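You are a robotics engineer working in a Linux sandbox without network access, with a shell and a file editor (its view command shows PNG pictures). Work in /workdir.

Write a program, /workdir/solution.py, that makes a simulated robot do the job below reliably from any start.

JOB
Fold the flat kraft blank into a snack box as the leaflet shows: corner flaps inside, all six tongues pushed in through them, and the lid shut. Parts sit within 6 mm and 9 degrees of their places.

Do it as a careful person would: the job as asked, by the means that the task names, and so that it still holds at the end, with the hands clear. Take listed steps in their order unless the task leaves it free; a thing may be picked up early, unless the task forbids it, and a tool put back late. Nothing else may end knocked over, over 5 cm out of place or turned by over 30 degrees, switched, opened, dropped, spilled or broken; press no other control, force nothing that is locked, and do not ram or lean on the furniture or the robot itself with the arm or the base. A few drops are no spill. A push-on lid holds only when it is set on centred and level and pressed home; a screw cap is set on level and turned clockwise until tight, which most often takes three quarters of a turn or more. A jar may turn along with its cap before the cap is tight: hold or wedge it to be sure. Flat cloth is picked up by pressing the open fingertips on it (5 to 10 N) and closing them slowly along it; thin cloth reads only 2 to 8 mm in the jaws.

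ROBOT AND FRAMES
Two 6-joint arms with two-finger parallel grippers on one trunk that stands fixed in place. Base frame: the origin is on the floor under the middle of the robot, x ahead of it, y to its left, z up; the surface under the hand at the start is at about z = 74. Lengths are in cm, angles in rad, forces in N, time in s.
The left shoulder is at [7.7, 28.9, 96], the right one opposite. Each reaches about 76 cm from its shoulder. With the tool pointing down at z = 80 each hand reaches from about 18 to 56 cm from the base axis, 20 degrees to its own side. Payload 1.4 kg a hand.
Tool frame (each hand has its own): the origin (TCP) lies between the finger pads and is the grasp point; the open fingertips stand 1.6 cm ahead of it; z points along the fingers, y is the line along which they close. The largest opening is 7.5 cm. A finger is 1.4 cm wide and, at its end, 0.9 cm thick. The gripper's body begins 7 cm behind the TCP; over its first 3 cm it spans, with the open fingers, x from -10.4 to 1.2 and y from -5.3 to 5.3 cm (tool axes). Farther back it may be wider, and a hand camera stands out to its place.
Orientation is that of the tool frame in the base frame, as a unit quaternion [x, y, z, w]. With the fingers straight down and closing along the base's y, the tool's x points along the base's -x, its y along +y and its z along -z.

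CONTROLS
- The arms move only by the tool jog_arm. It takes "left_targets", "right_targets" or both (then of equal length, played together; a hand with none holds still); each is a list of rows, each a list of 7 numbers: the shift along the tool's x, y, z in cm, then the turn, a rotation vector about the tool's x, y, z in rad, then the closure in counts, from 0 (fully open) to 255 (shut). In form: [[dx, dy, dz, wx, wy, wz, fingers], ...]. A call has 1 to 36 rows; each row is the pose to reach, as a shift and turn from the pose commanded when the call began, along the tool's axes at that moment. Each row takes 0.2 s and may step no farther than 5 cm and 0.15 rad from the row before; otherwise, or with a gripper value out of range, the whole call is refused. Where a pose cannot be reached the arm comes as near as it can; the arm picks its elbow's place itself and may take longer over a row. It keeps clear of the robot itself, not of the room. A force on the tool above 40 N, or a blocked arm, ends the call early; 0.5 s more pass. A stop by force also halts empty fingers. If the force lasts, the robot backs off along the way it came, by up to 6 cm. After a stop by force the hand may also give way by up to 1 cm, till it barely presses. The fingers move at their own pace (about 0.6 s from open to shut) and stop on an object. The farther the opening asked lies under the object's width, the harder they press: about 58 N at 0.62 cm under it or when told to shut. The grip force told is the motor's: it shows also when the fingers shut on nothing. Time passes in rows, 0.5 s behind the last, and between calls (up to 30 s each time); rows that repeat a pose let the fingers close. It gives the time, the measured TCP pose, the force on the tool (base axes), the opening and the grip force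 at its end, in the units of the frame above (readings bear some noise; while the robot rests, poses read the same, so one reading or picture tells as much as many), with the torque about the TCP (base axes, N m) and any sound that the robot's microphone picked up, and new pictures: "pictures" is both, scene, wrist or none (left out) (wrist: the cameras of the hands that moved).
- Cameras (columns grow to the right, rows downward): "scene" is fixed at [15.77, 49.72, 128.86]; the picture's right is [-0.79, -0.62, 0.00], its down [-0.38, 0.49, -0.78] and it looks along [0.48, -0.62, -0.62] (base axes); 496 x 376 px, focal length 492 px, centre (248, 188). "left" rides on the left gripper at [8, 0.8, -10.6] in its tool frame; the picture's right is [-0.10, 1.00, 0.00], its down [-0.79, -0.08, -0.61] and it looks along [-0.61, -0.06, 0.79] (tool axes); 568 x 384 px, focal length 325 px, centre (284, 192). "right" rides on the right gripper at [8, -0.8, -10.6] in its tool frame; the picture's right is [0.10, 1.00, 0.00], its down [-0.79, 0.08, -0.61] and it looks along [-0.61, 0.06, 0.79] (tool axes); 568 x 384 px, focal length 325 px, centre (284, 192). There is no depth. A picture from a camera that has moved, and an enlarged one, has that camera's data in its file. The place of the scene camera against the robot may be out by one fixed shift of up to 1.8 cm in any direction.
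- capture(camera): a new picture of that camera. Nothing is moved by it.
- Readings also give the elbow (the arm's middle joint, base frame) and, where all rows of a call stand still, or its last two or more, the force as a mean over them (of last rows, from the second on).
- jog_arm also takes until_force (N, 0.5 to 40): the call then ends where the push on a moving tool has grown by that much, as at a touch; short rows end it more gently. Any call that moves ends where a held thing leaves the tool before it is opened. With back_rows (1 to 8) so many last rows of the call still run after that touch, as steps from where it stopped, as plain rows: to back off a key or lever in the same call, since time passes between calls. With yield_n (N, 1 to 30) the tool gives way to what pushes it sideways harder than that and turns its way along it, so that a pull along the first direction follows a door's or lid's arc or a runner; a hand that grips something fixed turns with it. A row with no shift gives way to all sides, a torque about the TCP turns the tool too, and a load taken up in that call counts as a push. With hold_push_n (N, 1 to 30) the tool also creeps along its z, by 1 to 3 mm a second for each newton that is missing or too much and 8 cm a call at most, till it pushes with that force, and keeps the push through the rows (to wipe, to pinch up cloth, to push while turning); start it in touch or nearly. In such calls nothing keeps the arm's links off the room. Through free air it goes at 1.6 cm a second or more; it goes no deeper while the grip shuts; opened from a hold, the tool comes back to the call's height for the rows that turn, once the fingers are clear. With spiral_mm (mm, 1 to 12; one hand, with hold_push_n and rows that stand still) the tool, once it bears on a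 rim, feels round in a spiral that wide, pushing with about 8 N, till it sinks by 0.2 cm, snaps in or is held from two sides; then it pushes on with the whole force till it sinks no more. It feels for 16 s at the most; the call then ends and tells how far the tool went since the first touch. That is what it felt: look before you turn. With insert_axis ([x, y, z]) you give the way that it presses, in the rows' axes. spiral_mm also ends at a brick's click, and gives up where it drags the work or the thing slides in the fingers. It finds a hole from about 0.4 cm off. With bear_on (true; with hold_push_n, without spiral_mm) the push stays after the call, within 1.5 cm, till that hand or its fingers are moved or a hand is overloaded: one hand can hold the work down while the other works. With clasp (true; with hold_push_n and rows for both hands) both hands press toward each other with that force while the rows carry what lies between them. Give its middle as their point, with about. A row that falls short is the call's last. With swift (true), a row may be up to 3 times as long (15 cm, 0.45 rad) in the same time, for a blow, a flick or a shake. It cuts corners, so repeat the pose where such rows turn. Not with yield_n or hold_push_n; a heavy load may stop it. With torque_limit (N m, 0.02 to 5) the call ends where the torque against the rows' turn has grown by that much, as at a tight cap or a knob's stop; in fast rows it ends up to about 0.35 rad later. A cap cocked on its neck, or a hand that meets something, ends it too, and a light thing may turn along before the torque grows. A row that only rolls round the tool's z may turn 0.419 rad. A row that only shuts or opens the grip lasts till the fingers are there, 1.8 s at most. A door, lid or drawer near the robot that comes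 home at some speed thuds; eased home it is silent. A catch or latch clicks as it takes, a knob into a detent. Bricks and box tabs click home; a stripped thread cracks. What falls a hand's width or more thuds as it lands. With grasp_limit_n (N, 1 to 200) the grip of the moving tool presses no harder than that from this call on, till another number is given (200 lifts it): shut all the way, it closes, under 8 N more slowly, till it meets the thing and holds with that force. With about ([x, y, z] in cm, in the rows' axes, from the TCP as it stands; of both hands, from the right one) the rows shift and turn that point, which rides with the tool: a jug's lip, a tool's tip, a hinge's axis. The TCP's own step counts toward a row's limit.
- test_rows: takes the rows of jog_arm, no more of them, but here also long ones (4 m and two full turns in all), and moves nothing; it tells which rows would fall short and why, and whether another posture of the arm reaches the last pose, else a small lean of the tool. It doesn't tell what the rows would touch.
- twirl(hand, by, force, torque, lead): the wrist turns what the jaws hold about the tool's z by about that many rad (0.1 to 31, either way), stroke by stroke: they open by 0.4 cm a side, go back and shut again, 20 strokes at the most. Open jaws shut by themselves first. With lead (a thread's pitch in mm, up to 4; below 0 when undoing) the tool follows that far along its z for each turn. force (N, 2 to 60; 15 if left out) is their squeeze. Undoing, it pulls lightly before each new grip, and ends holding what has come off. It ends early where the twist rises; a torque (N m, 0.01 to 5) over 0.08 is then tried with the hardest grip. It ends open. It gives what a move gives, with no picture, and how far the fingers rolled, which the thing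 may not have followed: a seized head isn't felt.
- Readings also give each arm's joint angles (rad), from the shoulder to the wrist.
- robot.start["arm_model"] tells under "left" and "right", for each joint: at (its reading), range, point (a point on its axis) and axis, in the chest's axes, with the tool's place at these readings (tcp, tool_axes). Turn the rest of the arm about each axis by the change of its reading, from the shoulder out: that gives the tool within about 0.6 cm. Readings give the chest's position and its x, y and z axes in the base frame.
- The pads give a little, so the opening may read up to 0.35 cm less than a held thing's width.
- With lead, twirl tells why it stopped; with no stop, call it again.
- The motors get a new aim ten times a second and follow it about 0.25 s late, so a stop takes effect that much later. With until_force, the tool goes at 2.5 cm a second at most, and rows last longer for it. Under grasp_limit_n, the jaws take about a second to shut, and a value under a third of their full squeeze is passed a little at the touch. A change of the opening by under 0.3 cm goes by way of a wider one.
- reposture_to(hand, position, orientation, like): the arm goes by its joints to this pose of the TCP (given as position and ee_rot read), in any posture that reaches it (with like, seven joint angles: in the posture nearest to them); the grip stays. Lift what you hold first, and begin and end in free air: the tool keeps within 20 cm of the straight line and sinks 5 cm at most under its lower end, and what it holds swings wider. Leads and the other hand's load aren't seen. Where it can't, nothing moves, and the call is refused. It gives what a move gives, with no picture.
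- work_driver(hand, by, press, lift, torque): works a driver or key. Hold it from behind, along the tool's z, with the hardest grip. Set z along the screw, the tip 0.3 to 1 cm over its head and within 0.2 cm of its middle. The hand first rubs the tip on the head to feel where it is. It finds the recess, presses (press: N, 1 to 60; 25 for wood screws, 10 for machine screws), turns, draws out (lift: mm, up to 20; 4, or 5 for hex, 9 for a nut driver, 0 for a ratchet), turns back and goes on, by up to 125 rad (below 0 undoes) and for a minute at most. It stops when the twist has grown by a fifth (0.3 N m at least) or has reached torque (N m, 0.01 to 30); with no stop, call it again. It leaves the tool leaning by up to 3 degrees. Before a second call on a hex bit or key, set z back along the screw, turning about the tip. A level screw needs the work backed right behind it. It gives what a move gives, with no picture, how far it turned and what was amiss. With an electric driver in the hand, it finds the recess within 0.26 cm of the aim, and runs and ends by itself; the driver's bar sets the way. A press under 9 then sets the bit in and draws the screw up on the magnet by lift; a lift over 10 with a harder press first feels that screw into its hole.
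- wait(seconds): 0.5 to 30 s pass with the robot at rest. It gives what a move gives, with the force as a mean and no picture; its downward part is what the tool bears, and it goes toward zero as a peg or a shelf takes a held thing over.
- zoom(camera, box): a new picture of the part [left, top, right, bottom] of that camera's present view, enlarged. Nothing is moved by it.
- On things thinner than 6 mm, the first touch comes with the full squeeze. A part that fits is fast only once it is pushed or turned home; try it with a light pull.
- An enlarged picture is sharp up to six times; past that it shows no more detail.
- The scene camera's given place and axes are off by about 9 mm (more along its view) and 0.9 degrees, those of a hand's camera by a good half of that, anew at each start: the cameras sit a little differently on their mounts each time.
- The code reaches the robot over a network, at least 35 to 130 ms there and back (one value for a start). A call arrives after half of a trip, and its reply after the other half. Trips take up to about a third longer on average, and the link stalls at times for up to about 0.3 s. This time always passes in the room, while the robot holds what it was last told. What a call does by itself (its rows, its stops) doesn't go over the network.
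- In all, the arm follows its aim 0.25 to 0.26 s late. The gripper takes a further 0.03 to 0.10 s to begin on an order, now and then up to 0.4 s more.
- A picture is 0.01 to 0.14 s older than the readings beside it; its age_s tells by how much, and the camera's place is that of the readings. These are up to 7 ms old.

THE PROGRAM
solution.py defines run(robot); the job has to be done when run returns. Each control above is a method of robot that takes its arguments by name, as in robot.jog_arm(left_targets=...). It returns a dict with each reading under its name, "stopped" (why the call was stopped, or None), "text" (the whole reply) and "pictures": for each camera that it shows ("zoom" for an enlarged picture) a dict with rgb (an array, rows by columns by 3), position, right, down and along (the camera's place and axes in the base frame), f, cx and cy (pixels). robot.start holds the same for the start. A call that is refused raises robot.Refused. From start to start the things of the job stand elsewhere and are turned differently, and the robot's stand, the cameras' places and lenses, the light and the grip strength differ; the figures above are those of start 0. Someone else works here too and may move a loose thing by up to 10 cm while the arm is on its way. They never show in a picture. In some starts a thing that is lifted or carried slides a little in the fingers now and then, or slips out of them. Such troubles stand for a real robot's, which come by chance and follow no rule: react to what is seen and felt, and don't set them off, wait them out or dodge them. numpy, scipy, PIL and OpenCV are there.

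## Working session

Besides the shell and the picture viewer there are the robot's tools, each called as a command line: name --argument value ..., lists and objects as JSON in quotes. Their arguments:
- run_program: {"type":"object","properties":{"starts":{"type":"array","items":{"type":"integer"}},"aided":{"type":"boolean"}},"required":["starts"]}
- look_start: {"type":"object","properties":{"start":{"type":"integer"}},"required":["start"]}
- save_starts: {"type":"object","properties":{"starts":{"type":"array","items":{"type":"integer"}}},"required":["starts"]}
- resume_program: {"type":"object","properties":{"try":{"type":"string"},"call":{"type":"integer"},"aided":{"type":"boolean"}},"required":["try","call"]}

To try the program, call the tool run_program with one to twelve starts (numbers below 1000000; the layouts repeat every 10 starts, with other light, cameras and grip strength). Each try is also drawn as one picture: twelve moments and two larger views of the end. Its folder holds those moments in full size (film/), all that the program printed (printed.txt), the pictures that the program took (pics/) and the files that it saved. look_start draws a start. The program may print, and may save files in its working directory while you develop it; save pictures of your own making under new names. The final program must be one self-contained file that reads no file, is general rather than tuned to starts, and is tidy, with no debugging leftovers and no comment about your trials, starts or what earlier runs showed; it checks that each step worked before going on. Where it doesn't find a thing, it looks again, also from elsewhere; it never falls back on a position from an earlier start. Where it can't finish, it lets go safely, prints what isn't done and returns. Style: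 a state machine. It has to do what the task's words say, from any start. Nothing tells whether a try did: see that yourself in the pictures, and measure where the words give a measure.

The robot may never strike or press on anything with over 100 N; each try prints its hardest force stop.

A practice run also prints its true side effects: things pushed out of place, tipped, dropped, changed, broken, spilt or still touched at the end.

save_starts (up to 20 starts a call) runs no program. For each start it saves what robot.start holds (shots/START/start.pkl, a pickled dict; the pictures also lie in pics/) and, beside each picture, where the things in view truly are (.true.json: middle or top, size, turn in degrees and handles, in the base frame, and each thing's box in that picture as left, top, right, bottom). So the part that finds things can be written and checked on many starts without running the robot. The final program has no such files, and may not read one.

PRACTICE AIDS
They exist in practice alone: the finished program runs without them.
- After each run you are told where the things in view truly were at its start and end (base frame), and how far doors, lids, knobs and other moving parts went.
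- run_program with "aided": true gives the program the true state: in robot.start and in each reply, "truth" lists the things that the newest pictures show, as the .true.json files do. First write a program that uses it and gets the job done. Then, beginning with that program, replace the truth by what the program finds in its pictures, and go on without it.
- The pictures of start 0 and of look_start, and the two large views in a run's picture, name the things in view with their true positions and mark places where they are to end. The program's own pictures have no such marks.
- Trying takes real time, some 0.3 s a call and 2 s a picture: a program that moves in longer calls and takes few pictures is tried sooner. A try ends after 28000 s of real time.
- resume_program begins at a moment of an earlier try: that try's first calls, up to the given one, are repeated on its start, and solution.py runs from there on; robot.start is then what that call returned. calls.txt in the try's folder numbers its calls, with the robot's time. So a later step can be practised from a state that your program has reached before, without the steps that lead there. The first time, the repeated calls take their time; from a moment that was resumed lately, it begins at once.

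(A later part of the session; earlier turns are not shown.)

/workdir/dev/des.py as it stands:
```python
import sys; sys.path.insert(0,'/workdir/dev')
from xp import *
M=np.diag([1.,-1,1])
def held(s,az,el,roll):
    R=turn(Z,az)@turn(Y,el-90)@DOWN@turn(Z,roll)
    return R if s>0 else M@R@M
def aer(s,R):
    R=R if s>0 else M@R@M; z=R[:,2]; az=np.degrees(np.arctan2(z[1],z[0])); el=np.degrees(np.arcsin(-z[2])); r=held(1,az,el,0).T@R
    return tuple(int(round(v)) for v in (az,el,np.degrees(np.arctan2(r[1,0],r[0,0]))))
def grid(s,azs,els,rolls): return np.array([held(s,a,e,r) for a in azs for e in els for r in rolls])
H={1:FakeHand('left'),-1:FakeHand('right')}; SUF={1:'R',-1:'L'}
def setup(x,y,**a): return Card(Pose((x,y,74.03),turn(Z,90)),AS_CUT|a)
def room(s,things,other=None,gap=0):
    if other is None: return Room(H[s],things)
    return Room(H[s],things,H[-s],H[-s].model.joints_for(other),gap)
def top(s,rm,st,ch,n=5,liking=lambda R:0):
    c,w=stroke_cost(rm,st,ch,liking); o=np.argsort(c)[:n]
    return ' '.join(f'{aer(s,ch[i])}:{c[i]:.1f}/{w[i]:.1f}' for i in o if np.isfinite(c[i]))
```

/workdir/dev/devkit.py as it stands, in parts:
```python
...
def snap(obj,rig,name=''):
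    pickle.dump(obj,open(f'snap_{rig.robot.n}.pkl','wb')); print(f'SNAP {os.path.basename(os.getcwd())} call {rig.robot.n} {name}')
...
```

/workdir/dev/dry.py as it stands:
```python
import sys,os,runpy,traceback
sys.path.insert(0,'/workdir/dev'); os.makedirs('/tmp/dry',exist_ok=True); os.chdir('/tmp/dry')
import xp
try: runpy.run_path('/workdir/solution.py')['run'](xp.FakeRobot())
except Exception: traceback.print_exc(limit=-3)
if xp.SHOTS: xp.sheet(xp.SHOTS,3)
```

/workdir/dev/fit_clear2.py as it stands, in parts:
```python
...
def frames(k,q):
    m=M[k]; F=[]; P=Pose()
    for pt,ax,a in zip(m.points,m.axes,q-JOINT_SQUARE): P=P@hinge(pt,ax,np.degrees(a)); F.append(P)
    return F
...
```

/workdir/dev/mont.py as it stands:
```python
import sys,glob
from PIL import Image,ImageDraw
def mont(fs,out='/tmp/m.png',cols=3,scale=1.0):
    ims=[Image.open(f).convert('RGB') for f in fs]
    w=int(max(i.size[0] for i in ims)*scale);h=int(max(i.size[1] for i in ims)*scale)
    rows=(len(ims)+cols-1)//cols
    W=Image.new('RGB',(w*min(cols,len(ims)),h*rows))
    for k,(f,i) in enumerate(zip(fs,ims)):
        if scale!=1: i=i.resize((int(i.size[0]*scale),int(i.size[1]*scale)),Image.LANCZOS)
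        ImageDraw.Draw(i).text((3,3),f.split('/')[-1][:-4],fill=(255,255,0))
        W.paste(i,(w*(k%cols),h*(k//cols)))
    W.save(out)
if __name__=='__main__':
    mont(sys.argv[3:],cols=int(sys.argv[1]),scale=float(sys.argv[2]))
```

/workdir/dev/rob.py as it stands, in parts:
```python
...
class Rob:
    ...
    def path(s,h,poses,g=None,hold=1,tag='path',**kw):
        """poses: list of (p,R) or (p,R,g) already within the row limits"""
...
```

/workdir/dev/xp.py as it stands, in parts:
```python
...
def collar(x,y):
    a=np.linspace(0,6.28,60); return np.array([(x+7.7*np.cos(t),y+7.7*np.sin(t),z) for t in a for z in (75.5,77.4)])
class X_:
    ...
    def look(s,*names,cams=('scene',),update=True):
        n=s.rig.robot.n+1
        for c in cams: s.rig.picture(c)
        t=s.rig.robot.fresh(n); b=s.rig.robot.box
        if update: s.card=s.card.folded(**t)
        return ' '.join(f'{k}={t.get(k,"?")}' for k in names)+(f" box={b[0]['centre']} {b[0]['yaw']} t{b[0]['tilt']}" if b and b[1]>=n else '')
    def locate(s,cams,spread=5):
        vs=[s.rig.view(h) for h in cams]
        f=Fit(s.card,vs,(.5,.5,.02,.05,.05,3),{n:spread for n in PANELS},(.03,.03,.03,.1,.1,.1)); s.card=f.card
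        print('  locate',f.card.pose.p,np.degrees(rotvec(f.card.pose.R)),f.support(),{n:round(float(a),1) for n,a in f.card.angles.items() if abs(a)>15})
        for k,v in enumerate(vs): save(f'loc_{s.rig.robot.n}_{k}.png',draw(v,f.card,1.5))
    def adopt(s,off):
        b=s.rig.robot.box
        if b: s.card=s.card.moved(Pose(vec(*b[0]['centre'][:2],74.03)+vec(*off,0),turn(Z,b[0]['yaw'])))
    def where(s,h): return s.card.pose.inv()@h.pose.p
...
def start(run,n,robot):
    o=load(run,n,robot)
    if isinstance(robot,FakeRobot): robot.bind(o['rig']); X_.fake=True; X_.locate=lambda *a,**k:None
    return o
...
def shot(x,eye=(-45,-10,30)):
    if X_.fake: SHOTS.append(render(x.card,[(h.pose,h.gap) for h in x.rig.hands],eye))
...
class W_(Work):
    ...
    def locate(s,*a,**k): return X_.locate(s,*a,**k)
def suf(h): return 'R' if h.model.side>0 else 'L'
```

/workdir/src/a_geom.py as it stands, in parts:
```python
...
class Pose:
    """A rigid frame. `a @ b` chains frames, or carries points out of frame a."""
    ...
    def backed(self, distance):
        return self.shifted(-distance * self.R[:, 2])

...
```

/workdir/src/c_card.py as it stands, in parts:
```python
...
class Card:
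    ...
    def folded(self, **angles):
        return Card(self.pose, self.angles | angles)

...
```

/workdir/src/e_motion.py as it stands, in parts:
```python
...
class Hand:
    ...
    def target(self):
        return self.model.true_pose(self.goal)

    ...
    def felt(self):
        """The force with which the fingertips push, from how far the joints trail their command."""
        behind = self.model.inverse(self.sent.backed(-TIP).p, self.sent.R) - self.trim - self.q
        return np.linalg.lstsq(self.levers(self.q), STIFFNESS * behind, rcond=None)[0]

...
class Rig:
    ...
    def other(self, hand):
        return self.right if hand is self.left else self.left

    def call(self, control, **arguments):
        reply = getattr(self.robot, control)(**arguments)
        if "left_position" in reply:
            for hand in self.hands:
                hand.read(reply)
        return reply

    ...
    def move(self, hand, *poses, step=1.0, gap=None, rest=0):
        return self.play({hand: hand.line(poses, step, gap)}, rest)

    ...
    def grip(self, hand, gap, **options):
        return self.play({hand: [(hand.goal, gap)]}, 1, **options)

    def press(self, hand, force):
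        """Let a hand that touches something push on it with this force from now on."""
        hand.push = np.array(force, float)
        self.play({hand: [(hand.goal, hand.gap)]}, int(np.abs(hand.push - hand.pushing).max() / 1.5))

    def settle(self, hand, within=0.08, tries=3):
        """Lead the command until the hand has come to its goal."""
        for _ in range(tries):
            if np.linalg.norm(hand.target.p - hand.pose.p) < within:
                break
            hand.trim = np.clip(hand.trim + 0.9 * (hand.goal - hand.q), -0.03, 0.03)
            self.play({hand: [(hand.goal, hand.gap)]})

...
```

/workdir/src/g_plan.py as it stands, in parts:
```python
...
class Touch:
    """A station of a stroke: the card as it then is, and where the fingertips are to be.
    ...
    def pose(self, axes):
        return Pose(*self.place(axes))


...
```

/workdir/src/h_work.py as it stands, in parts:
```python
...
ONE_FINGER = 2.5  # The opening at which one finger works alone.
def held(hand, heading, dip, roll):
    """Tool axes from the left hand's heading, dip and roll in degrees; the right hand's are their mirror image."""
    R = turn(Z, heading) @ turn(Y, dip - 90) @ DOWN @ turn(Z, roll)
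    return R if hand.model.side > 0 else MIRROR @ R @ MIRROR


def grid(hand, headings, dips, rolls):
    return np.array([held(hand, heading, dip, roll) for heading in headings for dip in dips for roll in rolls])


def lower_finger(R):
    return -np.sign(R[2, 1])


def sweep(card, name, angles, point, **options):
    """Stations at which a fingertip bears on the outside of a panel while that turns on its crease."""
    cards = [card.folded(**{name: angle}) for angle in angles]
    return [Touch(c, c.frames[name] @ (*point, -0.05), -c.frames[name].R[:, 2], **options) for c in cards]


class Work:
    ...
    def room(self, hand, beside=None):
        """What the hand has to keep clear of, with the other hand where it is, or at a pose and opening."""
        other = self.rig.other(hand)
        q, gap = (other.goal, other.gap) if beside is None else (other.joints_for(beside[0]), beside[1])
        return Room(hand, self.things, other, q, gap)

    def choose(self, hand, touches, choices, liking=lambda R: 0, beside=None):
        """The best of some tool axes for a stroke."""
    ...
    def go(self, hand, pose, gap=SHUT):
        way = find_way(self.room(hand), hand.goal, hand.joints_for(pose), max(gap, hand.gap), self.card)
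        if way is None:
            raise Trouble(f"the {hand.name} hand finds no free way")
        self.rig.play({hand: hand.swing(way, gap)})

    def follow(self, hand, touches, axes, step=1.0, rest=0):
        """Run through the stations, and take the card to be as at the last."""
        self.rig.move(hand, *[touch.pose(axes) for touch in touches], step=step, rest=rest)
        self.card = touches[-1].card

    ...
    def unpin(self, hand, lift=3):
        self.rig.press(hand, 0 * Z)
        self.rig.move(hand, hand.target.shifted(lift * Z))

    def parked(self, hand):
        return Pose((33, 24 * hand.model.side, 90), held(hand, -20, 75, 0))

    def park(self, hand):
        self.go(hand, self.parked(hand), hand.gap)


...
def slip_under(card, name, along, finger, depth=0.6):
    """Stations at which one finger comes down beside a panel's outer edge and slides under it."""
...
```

View /tmp/v.png

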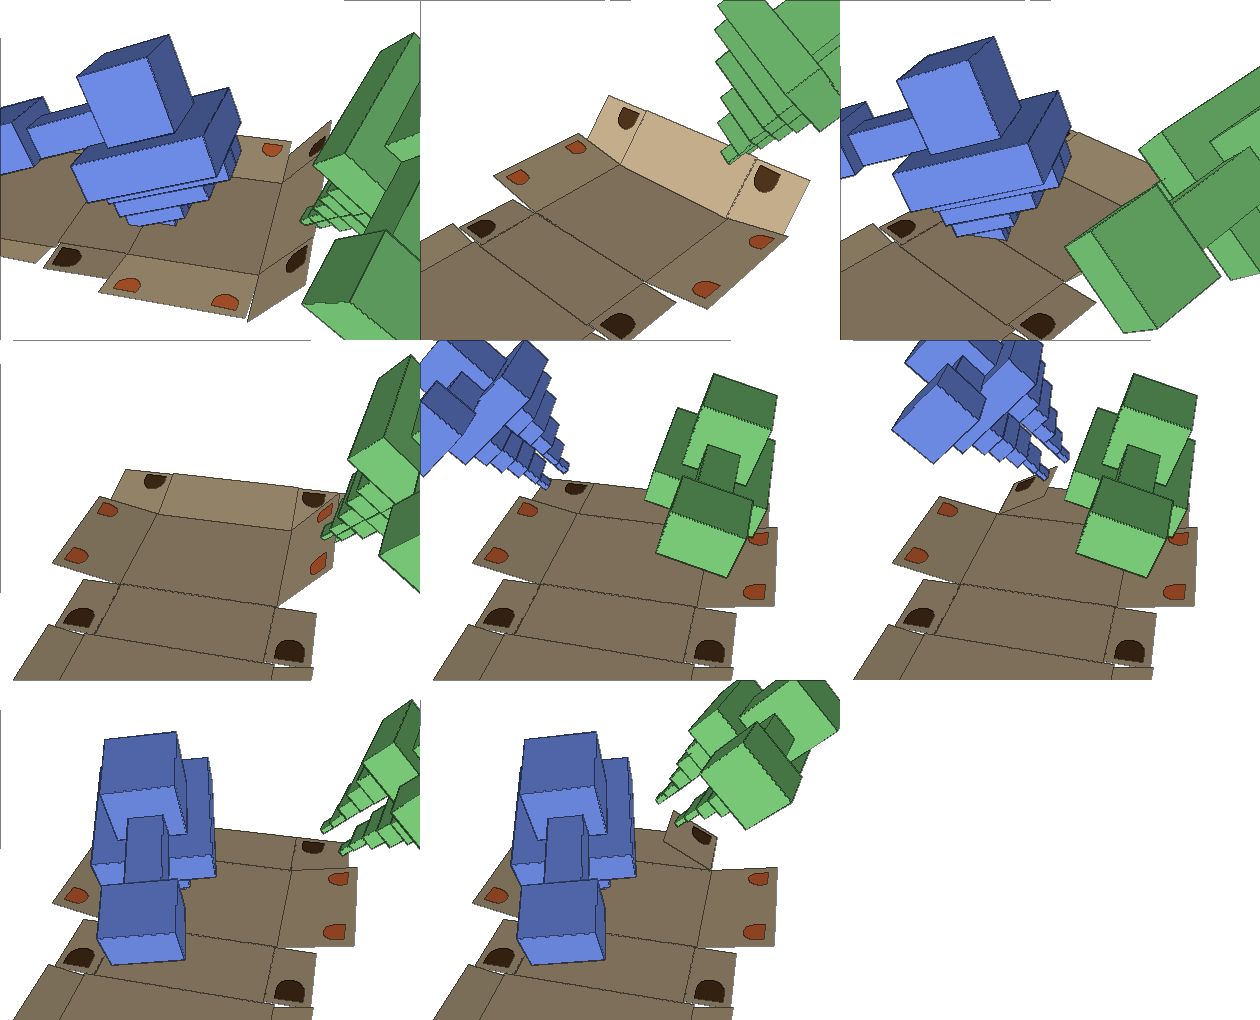

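resume_program --try "008_start7" --call 70 --aided true

```text
start 7: the program ran to its end; ended at 254 s after 98 calls; force stops 0; side effects: none; picture: runs/029_start7/film.png
truly, at the start (base frame, cm): kraft snack box middle [44.6, -4.2, 74.0], turned -1.0 degrees; kraft snack box left back tongue middle [33.1, 0.0, 75.0], turned to -0.0 degrees (shut 65.0, open 0.0); kraft snack box left lid skirt middle [36.1, 13.9, 74.3], turned to 12.0 degrees (shut 90.0, open 0.0); kraft snack box left back corner flap middle [36.3, 4.5, 74.0], turned to 0.0 degrees (shut 90.0, open 0.0); kraft snack box left lid tongue middle [35.9, 17.7, 74.4], turned to -0.0 degrees (shut 36.0, open 0.0); kraft snack box left front corner flap middle [34.7, -12.6, 74.7], turned to -0.0 degrees (shut 90.0, open 0.0); kraft snack box left front tongue middle [32.9, -7.8, 75.0], turned to -0.0 degrees (shut 65.0, open 0.0); kraft snack box left lid corner flap middle [36.1, 21.2, 74.3], turned to -0.0 degrees (shut 90.0, open 0.0); kraft snack box left wall middle [34.7, -4.0, 74.7], turned to 11.9 degrees (shut 90.0, open 0.0); kraft snack box front wall middle [44.3, -13.0, 74.7], turned to 11.8 degrees (shut 90.0, open 0.0); kraft snack box lid middle [45.0, 13.7, 74.0], turned to -0.0 degrees (shut 90.0, open 0.0); kraft snack box back wall middle [44.8, 4.7, 74.0], turned to -0.0 degrees (shut 90.0, open 0.0); large gold collar middle [43.5, -30.0, 75.7], turned -90.0 degrees; kraft snack box lid lip middle [45.2, 21.0, 74.4], turned to 12.0 degrees (shut 90.0, open 0.0); kraft snack box right front corner flap middle [54.0, -13.1, 74.7], turned to -0.0 degrees (shut 90.0, open 0.0); kraft snack box right back corner flap middle [53.2, 4.0, 74.0], turned to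 0.0 degrees (shut 90.0, open 0.0)
truly, at the end (base frame, cm): kraft snack box middle [43.0, 0.4, 74.1], turned 92.0 degrees; kraft snack box front wall middle [51.9, 0.7, 74.5], turned to 7.7 degrees (shut 90.0, open 0.0); kraft snack box right front corner flap middle [51.1, 7.4, 77.3], turned to 89.7 degrees (shut 90.0, open 0.0); kraft snack box left front corner flap middle [52.0, -9.0, 74.5], turned to 0.1 degrees (shut 90.0, open 0.0); kraft snack box left front tongue middle [47.3, -10.7, 76.1], turned to -0.0 degrees (shut 65.0, open 0.0); kraft snack box left wall middle [43.4, -9.3, 75.4], turned to 24.9 degrees (shut 90.0, open 0.0); kraft snack box right front tongue middle [46.6, 12.1, 75.0], turned to -0.0 degrees (shut 65.0, open 0.0); kraft snack box right wall middle [42.7, 10.2, 74.7], turned to 11.7 degrees (shut 90.0, open 0.0); kraft snack box right back tongue middle [38.8, 11.8, 75.1], turned to -0.0 degrees (shut 65.0, open 0.0); kraft snack box back wall middle [34.1, 0.1, 74.1], turned to -2.2 degrees (shut 90.0, open 0.0); kraft snack box right back corner flap middle [34.3, 8.5, 74.1], turned to 0.3 degrees (shut 90.0, open 0.0); kraft snack box left back corner flap middle [34.8, -8.3, 74.2], turned to 0.8 degrees (shut 90.0, open 0.0); large gold collar middle [43.5, -30.0, 75.7], turned -90.0 degrees; leaflet middle [76.0, 1.7, 87.3], turned -93.0 degrees; small gold collar middle [61.0, -32.5, 75.5], turned -90.0 degrees; kraft snack box lid middle [25.2, -0.2, 72.9], turned to -9.6 degrees (shut 90.0, open 0.0)
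truly, parts that move: kraft snack box left back tongue turns from 65 (shut) to 0 (open) degrees: -0 at the start, -0 to -0 on the way, -0 at the end; kraft snack box left lid skirt turns from 90 (shut) to 0 (open) degrees: 12 at the start, 12 to 12 on the way, 12 at the end; kraft snack box left back corner flap turns from 90 (shut) to 0 (open) degrees: 0 at the start, 0 to 0.8 on the way, 0.8 at the end; kraft snack box left lid tongue turns from 36 (shut) to 0 (open) degrees: -0 at the start, -0 to -0 on the way, -0 at the end; kraft snack box left front corner flap turns from 90 (shut) to 0 (open) degrees: -0 at the start, -0.8 to 0.1 on the way, 0.1 at the end; kraft snack box left front tongue turns from 65 (shut) to 0 (open) degrees: -0 at the start, -0 to -0 on the way, -0 at the end; kraft snack box left lid corner flap turns from 90 (shut) to 0 (open) degrees: -0 at the start, -0 to -0 on the way, -0 at the end; kraft snack box left wall turns from 90 (shut) to 0 (open) degrees: 11.9 at the start, 11.8 to 49.7 on the way, 24.9 at the end
 box=[44.6, -4.2, 74.0] -1.0 t0 [43.88 -3.71 74.05]
take right front [ -4. -11.] (-47, 42, -59) 13 -6.5989906984646804
   choose left (-90, 65, 0) -0.3 -0.8
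held front=49.6 box=[44.6, -4.2, 74.0] -2.0 t0 0.0
carried front=49.4 box=[43.9, -0.6, 74.2] 59.0 t1
let go front=24.6 box=[43.0, -0.6, 74.0] 57.0 t0
take right wallL [-12.2   0. ] (-34, 48, -73) 19 -10.158551981124702
   choose left (-90, 65, 0) -0.2 -0.8
held wallL=49.1 box=[43.1, -0.5, 74.0] 57.0 t0 0.01
carried wallL=49.7 box=[43.8, -0.3, 74.1] 90.0 t0
let go wallL=25.1 box=[43.7, -0.1, 74.1] 90.0 t1
  locate [42.94  0.48 74.03] [ 0.03  0.02 90.45] (972, 976) {'front': 23.5, 'wallL': 25.2}
SNAP 029_start7 call 120 
   choose left (-80, 45, -90) -0.0 -0.0
   choose right (-60, 65, -60) -0.2 -0.8
pinned front=1.1 frontflapR=13.0 wallR=11.7 box=[43.5, -0.2, 74.2] 90.0 t1 [ 10.69 -10.24   1.49]
over front=1.1 frontflapR=152.4 wallR=11.7 box=[43.5, -0.2, 74.2] 90.0 t1 [-0.94  0.85  0.7 ]
rest front=8.0 frontflapR=90.0 wallR=11.7 box=[43.5, -0.1, 74.2] 90.0 t1
  locate [42.87  0.39 74.04] [ 0.03  0.01 90.82] (311, 340) {'wallL': 24.1, 'frontflapR': 89.9}
   choose right (-80, 45, -90) -0.0 -0.0
   choose left (-15, 55, -30) -0.2 -0.7
pinned front=0.8 frontflapL=0.1 wallL=25.0 box=[43.0, 0.4, 74.1] 92.0 t1 [-10.65 -10.21   1.52]
over front=0.8 frontflapL=0.1 wallL=24.9 box=[43.0, 0.4, 74.1] 92.0 t1 [-0.37 -0.07  0.18]
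rest front=7.7 frontflapL=0.1 wallL=24.9 box=[43.0, 0.4, 74.1] 92.0 t1
  locate [42.62  0.29 74.04] [ 0.02  0.02 92.39] (200, 349) {'wallL': 25.5, 'frontflapR': 92.4}
SNAP 029_start7 call 168
```

```bash
cd /workdir/runs/029_start7; ls . pics film | tr '\n' ' '; tail -32 calls.txt | tr '\n' ';'; python3 ../../dev/mont.py 2 0.75 loc_*_0.png loc_*_1.png
```

```text
.: calls.txt film film.png loc_120_0.png loc_120_1.png loc_145_0.png loc_145_1.png loc_168_0.png loc_168_1.png pics printed.txt snap_120.pkl snap_168.pkl solution.py  film: 00_96s.png 01_109s.png 02_125s.png 03_135s.png 04_153s.png 05_163s.png 06_176s.png 07_190s.png 08_208s.png 09_220s.png 10_241s.png 11_254s.png  pics: 088_scene.json 088_scene.png 104_scene.json 104_scene.png 110_scene.json 110_scene.png 113_scene.json 113_scene.png 115_scene.json 115_scene.png 129_scene.json 129_scene.png 135_scene.json 135_scene.png 138_scene.json 138_scene.png 140_scene.json 140_scene.png 143_left.json 143_left.png 144_right.json 144_right.png 156_scene.json 156_scene.png 161_scene.json 161_scene.png 162_left.json 162_left.png 169_scene.json 169_scene.png 170_left.json 170_left.png 171_left.json 171_left.png 172_right.json 172_right.png 183_scene.json 183_scene.png 186_scene.json 186_scene.png 187_right.json 187_right.png 193_scene.json 193_scene.png 194_right.json 194_right.png 195_left.json 195_left.png 196_right.json 196_right.png 137 212.4 s wait;138 215.0 s jog_arm;139 216.5 s jog_arm;140 218.5 s jog_arm;141 219.7 s jog_arm;142 219.8 s capture;143 220.0 s capture;144 220.1 s capture;145 220.2 s capture;146 222.7 s jog_arm;147 224.1 s jog_arm;148 224.9 s jog_arm;149 225.7 s jog_arm;150 226.6 s jog_arm;151 228.0 s jog_arm;152 231.5 s jog_arm;153 233.2 s jog_arm;154 235.2 s jog_arm;155 235.3 s capture;156 240.0 s jog_arm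;157 240.8 s jog_arm;158 241.0 s capture;159 241.1 s capture;160 245.7 s wait;161 248.3 s jog_arm;162 249.8 s jog_arm;163 251.8 s jog_arm;164 253.1 s jog_arm;165 253.2 s capture;166 253.3 s capture;167 253.4 s capture;168 253.6 s capture;
```

View /tmp/m.png

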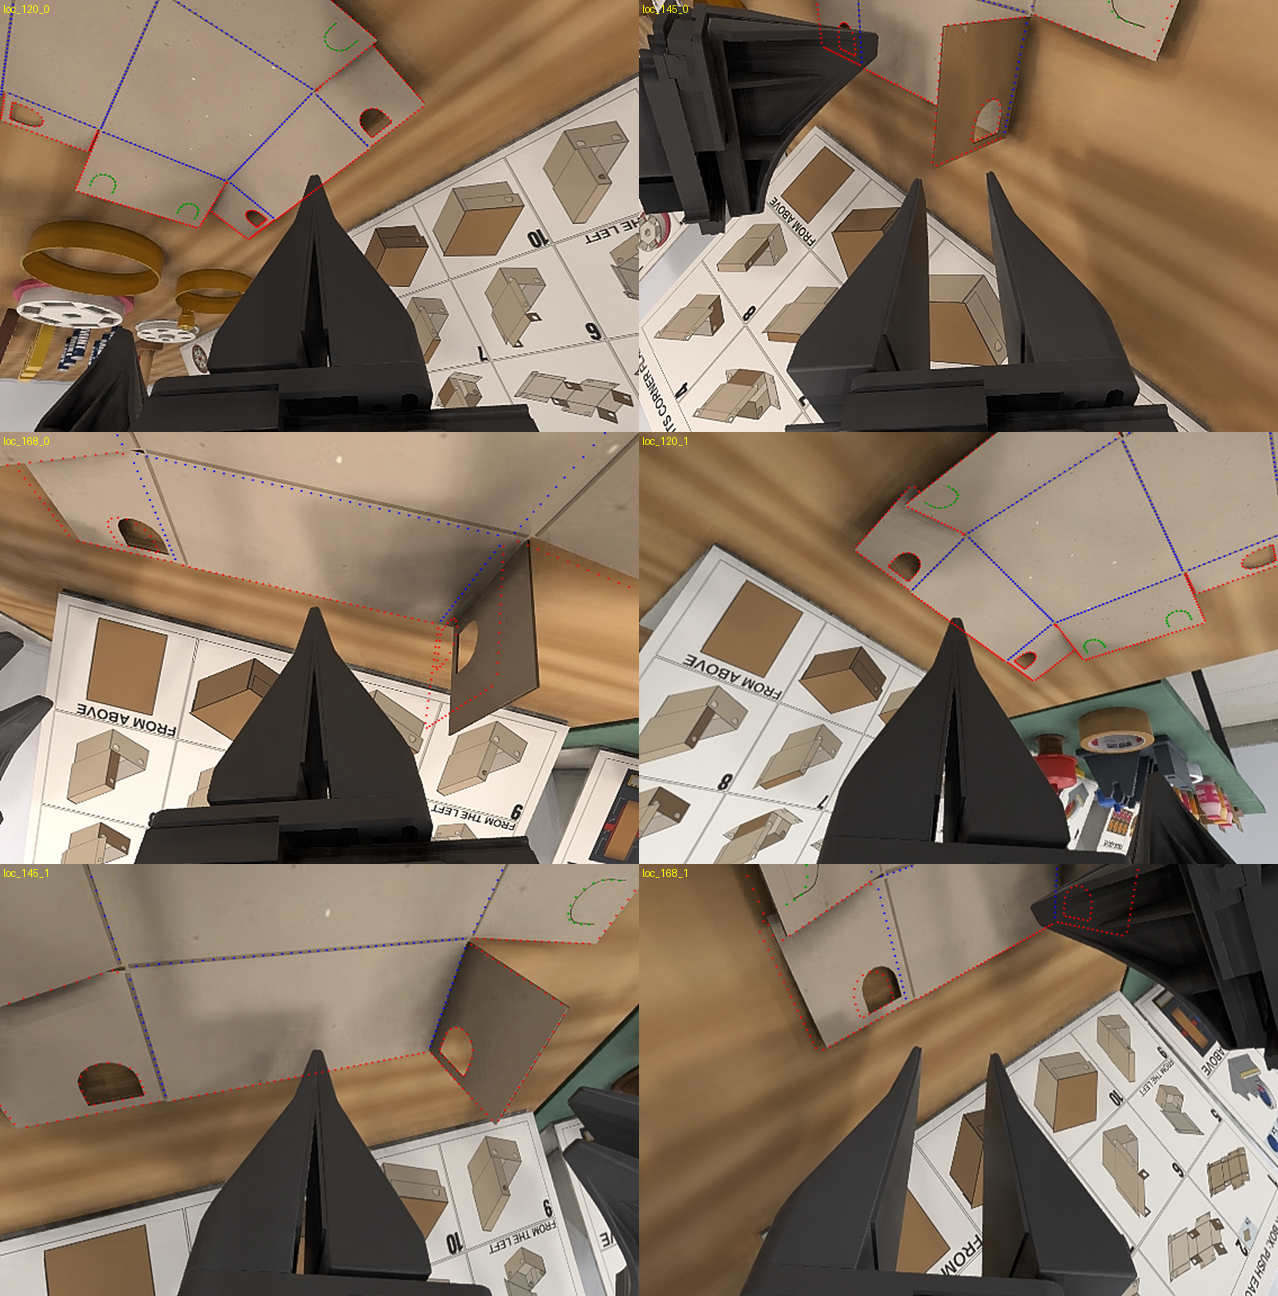

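```bash
cd /workdir; cat > /tmp/t2.py <<'E'
import sys; sys.path.insert(0,'/workdir/dev')
from des import *
from h_work import carry,glide,on_panel
for bx,by in ((43,0),(49,5),(44,-3),(42,9)):
    c=setup(bx,by,front=90,frontflapL=90,frontflapR=90,wallR=90,back=36,backflapL=90,backflapR=90); C=c.pose
    print(bx,by)
    for s in (1,-1):
        cc=c if s>0 else c.folded(wallL=90)
        rm=room(s,collar(43.5 if bx<45 else 53.5,by-30))
        t=[Touch(cc,C@(s*d,-3.9,4.8),None,2.5,1*s*1,without=('wall'+SUF[s],'frontflap'+SUF[s])) for d in (7.5,6.2)]
        for el in (0,10,15,20,25,30):
            ch=grid(s,(-90,-80,-70),(el,),(-90,)); 
            for k in t: k.finger=-np.sign(ch[0][2,1])
            ch2=grid(s,(-90,-80,-70),(el,),(90,)); a=top(s,rm,t,ch)
            for k in t: k.finger=-np.sign(ch2[0][2,1])
            print('  ',s,el,a,'|',top(s,rm,t,ch2))
E
python3 /tmp/t2.py
```

```text
43 0
   1 0  | 
   1 10 (-70, 10, -90):-0.2/-0.7 (-80, 10, -90):-0.2/-0.7 (-90, 10, -90):0.2/-0.2 | 
   1 15 (-70, 15, -90):-0.3/-0.9 (-80, 15, -90):-0.2/-0.6 (-90, 15, -90):-0.1/-0.2 | (-70, 15, 90):2.2/0.6
   1 20 (-70, 20, -90):-0.2/-0.8 (-80, 20, -90):-0.1/-0.5 (-90, 20, -90):-0.0/-0.2 | 
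   1 25 (-70, 25, -90):-0.2/-0.8 (-80, 25, -90):-0.1/-0.5 (-90, 25, -90):-0.0/-0.2 | 
   1 30 (-70, 30, -90):-0.2/-0.7 (-80, 30, -90):-0.1/-0.3 (-90, 30, -90):-0.0/-0.0 | 
   -1 0  | 
   -1 10 (-70, 10, -90):-0.2/-0.7 (-80, 10, -90):-0.2/-0.7 (-90, 10, -90):0.2/-0.2 | 
   -1 15 (-70, 15, -90):-0.3/-0.9 (-80, 15, -90):-0.2/-0.6 (-90, 15, -90):-0.1/-0.2 | (-70, 15, 90):2.2/0.6
   -1 20 (-70, 20, -90):-0.2/-0.8 (-80, 20, -90):-0.1/-0.5 (-90, 20, -90):-0.0/-0.2 | 
   -1 25 (-70, 25, -90):-0.2/-0.8 (-80, 25, -90):-0.1/-0.5 (-90, 25, -90):-0.0/-0.2 | 
   -1 30 (-70, 30, -90):-0.2/-0.7 (-80, 30, -90):-0.1/-0.3 (-90, 30, -90):-0.0/-0.0 | 
49 5
   1 0 (-80, 0, -90):2.8/0.7 (-70, 0, -90):6.9/2.0 | 
   1 10 (-70, 10, -90):-0.3/-0.9 (-80, 10, -90):-0.1/-0.7 (-90, 10, -90):0.3/-0.2 | (-70, 10, 90):0.4/-0.2
   1 15 (-70, 15, -90):-0.3/-0.9 (-80, 15, -90):-0.2/-0.6 (-90, 15, -90):-0.0/-0.2 | 
   1 20 (-70, 20, -90):-0.2/-0.8 (-80, 20, -90):-0.1/-0.5 (-90, 20, -90):-0.0/-0.2 | 
   1 25 (-70, 25, -90):-0.2/-0.8 (-80, 25, -90):-0.1/-0.5 (-90, 25, -90):-0.0/-0.2 | 
   1 30 (-70, 30, -90):-0.2/-0.7 (-80, 30, -90):-0.1/-0.3 (-90, 30, -90):-0.0/-0.0 | 
   -1 0 (-90, 0, -90):9.3/2.7 | (-90, 0, 90):8.7/2.5
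   -1 10 (-80, 10, -90):-0.2/-0.7 (-90, 10, -90):0.0/-0.2 (-70, 10, -90):1.1/0.3 | (-80, 10, 90):0.1/-0.9 (-70, 10, 90):1.7/0.5
   -1 15 (-80, 15, -90):-0.2/-0.6 (-90, 15, -90):-0.1/-0.2 (-70, 15, -90):0.3/0.1 | (-70, 15, 90):-0.0/-0.8
   -1 20 (-70, 20, -90):-0.2/-0.7 (-80, 20, -90):-0.1/-0.5 (-90, 20, -90):-0.0/-0.2 | (-70, 20, 90):0.2/-0.9
   -1 25 (-70, 25, -90):-0.2/-0.8 (-80, 25, -90):-0.1/-0.5 (-90, 25, -90):-0.0/-0.2 | 
   -1 30 (-70, 30, -90):-0.2/-0.7 (-80, 30, -90):-0.1/-0.3 (-90, 30, -90):-0.0/-0.0 | 
44 -3
   1 0 (-90, 0, -90):4.3/1.2 (-80, 0, -90):8.6/2.5 | 
   1 10 (-70, 10, -90):-0.2/-0.8 (-80, 10, -90):-0.2/-0.7 (-90, 10, -90):0.1/-0.2 | (-80, 10, 90):1.1/0.2 (-70, 10, 90):8.4/2.4
   1 15 (-70, 15, -90):-0.3/-0.9 (-80, 15, -90):-0.2/-0.6 (-90, 15, -90):-0.1/-0.2 | (-70, 15, 90):1.3/0.3
   1 20 (-70, 20, -90):-0.2/-0.8 (-80, 20, -90):-0.1/-0.5 (-90, 20, -90):-0.0/-0.2 | (-70, 20, 90):0.2/-0.9
   1 25 (-70, 25, -90):-0.2/-0.8 (-80, 25, -90):-0.1/-0.5 (-90, 25, -90):-0.0/-0.2 | 
   1 30 (-70, 30, -90):-0.2/-0.7 (-80, 30, -90):-0.1/-0.3 (-90, 30, -90):-0.0/-0.0 | 
   -1 0 (-80, 0, -90):9.3/2.7 | 
   -1 10 (-70, 10, -90):-0.2/-0.8 (-80, 10, -90):-0.2/-0.7 (-90, 10, -90):0.2/-0.2 | (-70, 10, 90):7.3/2.1
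   -1 15 (-70, 15, -90):-0.3/-0.9 (-80, 15, -90):-0.2/-0.6 (-90, 15, -90):-0.0/-0.2 | 
   -1 20 (-70, 20, -90):-0.2/-0.8 (-80, 20, -90):-0.1/-0.5 (-90, 20, -90):-0.0/-0.2 | 
   -1 25 (-70, 25, -90):-0.2/-0.8 (-80, 25, -90):-0.1/-0.5 (-90, 25, -90):-0.0/-0.2 | 
   -1 30 (-70, 30, -90):-0.2/-0.7 (-80, 30, -90):-0.1/-0.3 (-90, 30, -90):-0.0/-0.0 | 
42 9
   1 0  | 
   1 10 (-70, 10, -90):-0.3/-0.9 (-80, 10, -90):0.1/-0.7 (-90, 10, -90):2.6/0.7 | 
   1 15 (-70, 15, -90):-0.3/-0.9 (-80, 15, -90):-0.1/-0.6 (-90, 15, -90):-0.0/-0.2 | 
   1 20 (-70, 20, -90):-0.2/-0.8 (-80, 20, -90):-0.1/-0.5 (-90, 20, -90):-0.0/-0.2 | 
   1 25 (-70, 25, -90):-0.2/-0.8 (-80, 25, -90):-0.1/-0.5 (-90, 25, -90):-0.0/-0.2 | 
   1 30 (-70, 30, -90):-0.2/-0.7 (-80, 30, -90):-0.1/-0.3 (-90, 30, -90):-0.0/-0.0 | 
   -1 0 (-90, 0, -90):7.0/2.1 | 
   -1 10 (-80, 10, -90):-0.2/-0.7 (-90, 10, -90):-0.1/-0.2 (-70, 10, -90):0.1/0.0 | (-80, 10, 90):4.3/1.3
   -1 15 (-70, 15, -90):-0.3/-0.8 (-80, 15, -90):-0.2/-0.6 (-90, 15, -90):-0.1/-0.2 | (-80, 15, 90):0.1/-0.9 (-70, 15, 90):3.0/0.9
   -1 20 (-70, 20, -90):-0.2/-0.8 (-80, 20, -90):-0.1/-0.5 (-90, 20, -90):-0.0/-0.2 | (-70, 20, 90):-0.1/-0.9
   -1 25 (-70, 25, -90):-0.2/-0.8 (-80, 25, -90):-0.1/-0.5 (-90, 25, -90):-0.0/-0.2 | (-70, 25, 90):-0.0/-0.9
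   -1 30 (-70, 30, -90):-0.2/-0.7 (-80, 30, -90):-0.1/-0.3 (-90, 30, -90):-0.0/-0.0 | (-70, 30, 90):0.1/-1.2
```

```bash
cd /workdir; cp solution.py dev/exp_place.py; cat > solution.py <<'E'
import sys
sys.path.insert(0,'/workdir/dev')
from xp import *
from h_work import carry,glide,on_panel,pinch_axes,slip_under
I3=np.eye(3); G=ONE_FINGER
def flap(w,h,name,wall,L,yu,yy,py):
    o=w.rig.other(h); s=h.model.side; n=name+suf(h); c=w.card; C=c.pose; flat=c.folded(**{wall:0})
    pin=Touch(flat,C@(-s*1,py,0.03),Z)
    f=lower_finger(held(h,-90,45,-90))
    under=[Touch(c,C@(s*(L+1.2),yu,2.5),Z,G,f),Touch(c,C@(s*(L+1.2),yu,0.0),Z,G,f),Touch(c,C@(s*(L-.6),yu,0.0),Z,G,f,without=(n,))]
    arc=sweep(flat,n,range(15,151,15),(s*(L-.8),yy),gap=G,finger=f)
    A=w.choose(h,under+arc[::2],grid(h,(-80,-70,-60),(40,),(-90,)),beside=(w.parked(o),0))
    B=w.choose(o,[pin],grid(o,range(-90,1,15),(45,55,65),range(-120,121,30)),beside=(arc[-1].pose(A),G))
    w.go(h,under[0].pose(A),G); w.follow(h,under[1:2],A,rest=1); print('plan',C.inv()@h.target.p,'at',w.where(h))
    for F in (1,2,3): w.rig.press(h,-F*Z); print(F,w.where(h),h.felt())
    w.rig.press(h,-1.5*Z); w.follow(h,under[2:],A,.5,1); print('under',w.where(h),w.look(wall,n,update=False)); w.rig.press(h,0*Z)
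    w.pin(o,pin,B); print('pinned',w.look(wall,n,'wall'+suf(h),update=False),w.where(h)); shot(w)
    w.follow(h,arc,A,rest=1); w.rig.settle(h); print('over',w.look(wall,n,'wall'+suf(h),cams=('scene',h.name),update=False),h.felt()); w.rig.call('wait',seconds=4)
    w.follow(h,arc[-2:3:-1],A); w.card=c.folded(**{n:87}); w.rig.move(h,h.target.backed(3)); w.unpin(o); print('rest',w.look(wall,n,'wall'+suf(h),cams=('scene',h.name)))
def relook(w):
    L,R=w.rig.hands; p=w.card.pose.p
    for h in (L,R): w.go(h,Pose(p+(2,12*h.model.side,13),held(h,-45,70,0)))
    w.look(); w.adopt(w.off); w.locate([L,R],3)
def run(robot):
    o=start('029_start7',168,robot); rig=o['rig']; w=o['w']; L,R=rig.hands
    relook(w); flap(w,R,'frontflap','front',12.27,-11.0,-10.3,-8.5); relook(w); snap(o,rig)
    c=w.card; C=c.pose; a0=c.angles['front']
    def flappt(a): k=c.folded(front=a,frontflapL=90); return Touch(k,k.frames['frontflapL']@(-6.77-4.3,-10.6,0),gap=3,without=('frontflapL',))
    arc=[flappt(a) for a in np.linspace(a0,80,10)]; more=[flappt(a) for a in (85,90)]
    A=w.choose(R,arc[::3]+more,grid(R,(0,),(50,60,70,80,90),(0,)),beside=(w.parked(L),0))
    pin=Touch(c,C@(4,1,.03),Z); B=w.choose(L,[pin,Touch(arc[-1].card,pin.point,Z)],grid(L,range(-90,1,15),(45,55,65),range(-120,121,30)),beside=(arc[-1].pose(A),0))
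    w.park(R); w.pin(L,pin,B,8); w.go(R,arc[0].pose(A).backed(3),3); w.follow(R,arc[:1],A,rest=1); rig.grip(R,SHUT,grasp_limit_n=12); shot(w)
    w.follow(R,arc[1:],A,.7,1); rig.press(R,-5*Z); print('raised',w.look('front','frontflapL','frontflapR','wallR','wallL',update=False),R.felt()); shot(w)
    w.unpin(L); print('free',w.look('front','frontflapL','frontflapR','wallR','wallL'),R.felt())
    c=w.card; R45=held(L,-80,40,-90); f=lower_finger(R45)
    un=slip_under(c,'wallR',-1.5,f,1.0); w.go(L,un[0].pose(R45),G); w.follow(L,un[1:],R45,.7)
    def side(c,a,el,pt=(12.2,-1.5)): return sweep(c,'wallR',[a],pt,gap=G,finger=f,ride=held(L,-80,el,-90))[0]
    w.follow(L,[side(c,a,el) for a,el in ((22,40),(35,35),(50,28),(65,20))],I3,.7,1); print('side65',w.look('front','frontflapR','wallR',update=False)); shot(w)
    w.follow(R,more,A,.5,1); c=w.card
    w.follow(L,[side(c,a,15) for a in (75,83,90)],I3,.5,1); rig.settle(L); print('side90',w.look('front','frontflapR','wallR','fronttongueR',cams=('scene','left','right'),update=False),L.felt(),R.felt()); shot(w)
    w.locate([L,R],5); o['A']=A; snap(o,rig)
E
time python3 dev/dry.py
```

```text
   choose right (-80, 40, -90) 0.4 0.1
   choose left (0, 55, -30) -0.2 -0.7
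plan [-12.51 -11.21   1.38] at [-12.52 -11.28   1.26]
1 [-12.69 -11.1    0.69] [-1.01 -0.29  1.07]
2 [-12.87 -10.92   0.13] [-1.   -0.28  1.08]
3 [-13.05 -10.72  -0.42] [-0.99 -0.28  1.1 ]
under [-10.91 -10.93   0.52] front=? frontflapL=?
pinned front=? frontflapL=? wallL=? [-10.64 -11.22   1.38]
over front=? frontflapL=? wallL=? [-0.12 -0.11  0.11]
rest front=? frontflapL=? wallL=?
SNAP dry call 198 
   choose right (0, 50, 0) -0.3 -2.5
   choose left (-45, 45, 90) -0.1 -0.4
raised front=? frontflapL=? frontflapR=? wallR=? wallL=? [ 1.34  0.39 -1.49]
free front=? frontflapL=? frontflapR=? wallR=? wallL=? [ 1.34  0.39 -1.49]
side65 front=? frontflapR=? wallR=?
side90 front=? frontflapR=? wallR=? fronttongueR=? [0.04 0.02 0.06] [ 1.35  0.4  -1.55]
SNAP dry call 221 
real	0m17.008s
user	0m13.794s
sys	0m0.313s
```

View /tmp/v.png

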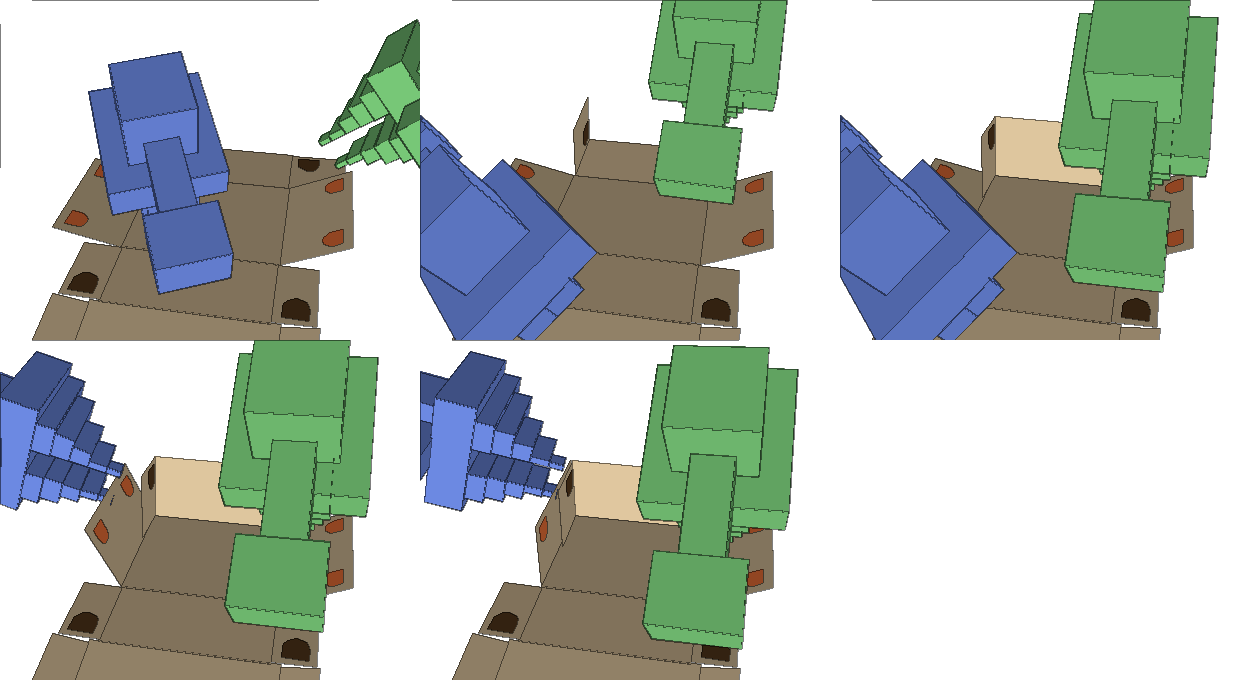

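resume_program --try "029_start7" --call 168 --aided true

```text
start 7: the program ran to its end; ended at 346 s after 57 calls; force stops 0; side effects: kraft is still touched; kraft right side is still touched; picture: runs/030_start7/film.png
truly, at the start (base frame, cm): kraft snack box middle [44.6, -4.2, 74.0], turned -1.0 degrees; kraft snack box left back tongue middle [33.1, 0.0, 75.0], turned to -0.0 degrees (shut 65.0, open 0.0); kraft snack box left lid skirt middle [36.1, 13.9, 74.3], turned to 12.0 degrees (shut 90.0, open 0.0); kraft snack box left back corner flap middle [36.3, 4.5, 74.0], turned to 0.0 degrees (shut 90.0, open 0.0); kraft snack box left lid tongue middle [35.9, 17.7, 74.4], turned to -0.0 degrees (shut 36.0, open 0.0); kraft snack box left front corner flap middle [34.7, -12.6, 74.7], turned to -0.0 degrees (shut 90.0, open 0.0); kraft snack box left front tongue middle [32.9, -7.8, 75.0], turned to -0.0 degrees (shut 65.0, open 0.0); kraft snack box left lid corner flap middle [36.1, 21.2, 74.3], turned to -0.0 degrees (shut 90.0, open 0.0); kraft snack box left wall middle [34.7, -4.0, 74.7], turned to 11.9 degrees (shut 90.0, open 0.0); kraft snack box front wall middle [44.3, -13.0, 74.7], turned to 11.8 degrees (shut 90.0, open 0.0); kraft snack box lid middle [45.0, 13.7, 74.0], turned to -0.0 degrees (shut 90.0, open 0.0); kraft snack box back wall middle [44.8, 4.7, 74.0], turned to -0.0 degrees (shut 90.0, open 0.0); large gold collar middle [43.5, -30.0, 75.7], turned -90.0 degrees; kraft snack box lid lip middle [45.2, 21.0, 74.4], turned to 12.0 degrees (shut 90.0, open 0.0); kraft snack box right front corner flap middle [54.0, -13.1, 74.7], turned to -0.0 degrees (shut 90.0, open 0.0); kraft snack box right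 back corner flap middle [53.2, 4.0, 74.0], turned to 0.0 degrees (shut 90.0, open 0.0)
truly, at the end (base frame, cm): kraft snack box middle [41.5, -3.6, 76.6], turned 85.0 degrees; kraft snack box right front tongue middle [46.1, 7.1, 80.0], turned to -0.0 degrees (shut 65.0, open 0.0); kraft snack box right wall middle [42.2, 6.0, 78.6], turned to 19.0 degrees (shut 90.0, open 0.0); kraft snack box right back tongue middle [38.4, 8.0, 78.7], turned to -0.0 degrees (shut 65.0, open 0.0); kraft snack box left wall middle [40.4, -13.3, 76.8], turned to 23.8 degrees (shut 90.0, open 0.0); kraft snack box front wall middle [50.0, -4.6, 78.6], turned to 8.3 degrees (shut 90.0, open 0.0); kraft snack box left front tongue middle [43.9, -15.4, 78.0], turned to -0.0 degrees (shut 65.0, open 0.0); kraft snack box left back tongue middle [36.3, -14.5, 76.7], turned to -0.0 degrees (shut 65.0, open 0.0); kraft snack box back wall middle [32.8, -2.6, 75.0], turned to -2.0 degrees (shut 90.0, open 0.0); kraft snack box right front corner flap middle [49.6, 1.9, 81.9], turned to 89.2 degrees (shut 90.0, open 0.0); kraft snack box left back corner flap middle [32.4, -11.0, 74.3], turned to 4.8 degrees (shut 90.0, open 0.0); kraft snack box left front corner flap middle [48.9, -14.1, 77.5], turned to 0.8 degrees (shut 90.0, open 0.0); kraft snack box right back corner flap middle [34.0, 5.7, 76.0], turned to 0.2 degrees (shut 90.0, open 0.0); kraft snack box lid middle [24.2, -1.5, 72.2], turned to -9.4 degrees (shut 90.0, open 0.0); kraft snack box left lid skirt middle [23.3, -10.4, 71.6], turned to 12.0 degrees (shut 90.0, open 0.0); kraft snack box right lid skirt middle [25.0, 7.3, 73.5], turned to 12.0 degrees (shut 90.0, open 0.0)
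truly, parts that move: kraft snack box left back tongue turns from 65 (shut) to 0 (open) degrees: -0 at the start, -0 to -0 on the way, -0 at the end; kraft snack box left lid skirt turns from 90 (shut) to 0 (open) degrees: 12 at the start, 12 to 12 on the way, 12 at the end; kraft snack box left back corner flap turns from 90 (shut) to 0 (open) degrees: 0 at the start, 0 to 4.8 on the way, 4.8 at the end; kraft snack box left lid tongue turns from 36 (shut) to 0 (open) degrees: -0 at the start, -0 to -0 on the way, -0 at the end; kraft snack box left front corner flap turns from 90 (shut) to 0 (open) degrees: -0 at the start, -0.6 to 0.9 on the way, 0.8 at the end; kraft snack box left front tongue turns from 65 (shut) to 0 (open) degrees: -0 at the start, -0 to -0 on the way, -0 at the end; kraft snack box left lid corner flap turns from 90 (shut) to 0 (open) degrees: -0 at the start, -0 to -0 on the way, -0 at the end; kraft snack box left wall turns from 90 (shut) to 0 (open) degrees: 11.9 at the start, 11.7 to 49.5 on the way, 23.8 at the end
  locate [42.37  0.88 74.04] [ 0.01  0.03 91.88] (870, 876) {'wallL': 25.2, 'frontflapR': 89.9}
   choose right (-80, 40, -90) 0.4 0.1
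   choose left (-15, 55, -30) -0.2 -0.7
plan [-12.51 -11.2    1.38] at [-12.44 -11.23   1.7 ]
1 [-12.48 -11.25   1.69] [ 0.69  0.32 -2.18]
2 [-12.36 -11.21   1.64] [ 0.51 -0.19 -2.94]
3 [-12.49 -11.22   1.58] [ 0.15  0.1  -3.58]
under [-12.06 -11.23   1.66] front=7.8 frontflapL=0.2 box=[43.1, 0.3, 74.1] 91.0 t1
pinned front=0.7 frontflapL=0.5 wallL=24.6 box=[42.2, 1.2, 74.1] 94.0 t1 [-10.56 -10.97   1.75]
over front=0.7 frontflapL=0.5 wallL=24.6 box=[42.2, 1.2, 74.1] 94.0 t1 [ 1.42  1.06 -0.86]
rest front=7.6 frontflapL=0.5 wallL=24.6 box=[42.3, 1.2, 74.1] 94.0 t1
  locate [41.57  1.79 74.04] [ 0.01  0.03 94.62] (857, 865) {'wallL': 24.9, 'frontflapR': 89.9}
SNAP 030_start7 call 201 
   choose right (0, 50, 0) -0.3 -2.4
   choose left (-45, 45, 90) -0.1 -0.4
raised front=7.9 frontflapL=0.4 frontflapR=89.5 wallR=11.7 wallL=24.4 box=[42.4, 1.1, 74.0] 94.0 t0 [ 0.77  0.47 -2.15]
free front=8.0 frontflapL=0.4 frontflapR=89.5 wallR=11.7 wallL=24.3 box=[42.5, 1.0, 74.1] 94.0 t0 [ 0.84  0.4  -2.09]
side65 front=8.2 frontflapR=89.3 wallR=18.9 box=[42.2, -1.6, 76.1] 90.0 t8
side90 front=8.3 frontflapR=89.2 wallR=19.0 fronttongueR=-0.0 box=[41.5, -3.6, 76.6] 85.0 t11 [-1.3   0.59  0.08] [ 0.14  0.12 -0.71]
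  locate [41.5   2.05 74.04] [ 0.01  0.03 94.69] (175, 509) {'front': 90.6, 'wallL': 26.0, 'frontflapL': 88.2, 'wallR': 92.4, 'frontflapR': 90.8}
SNAP 030_start7 call 225
```

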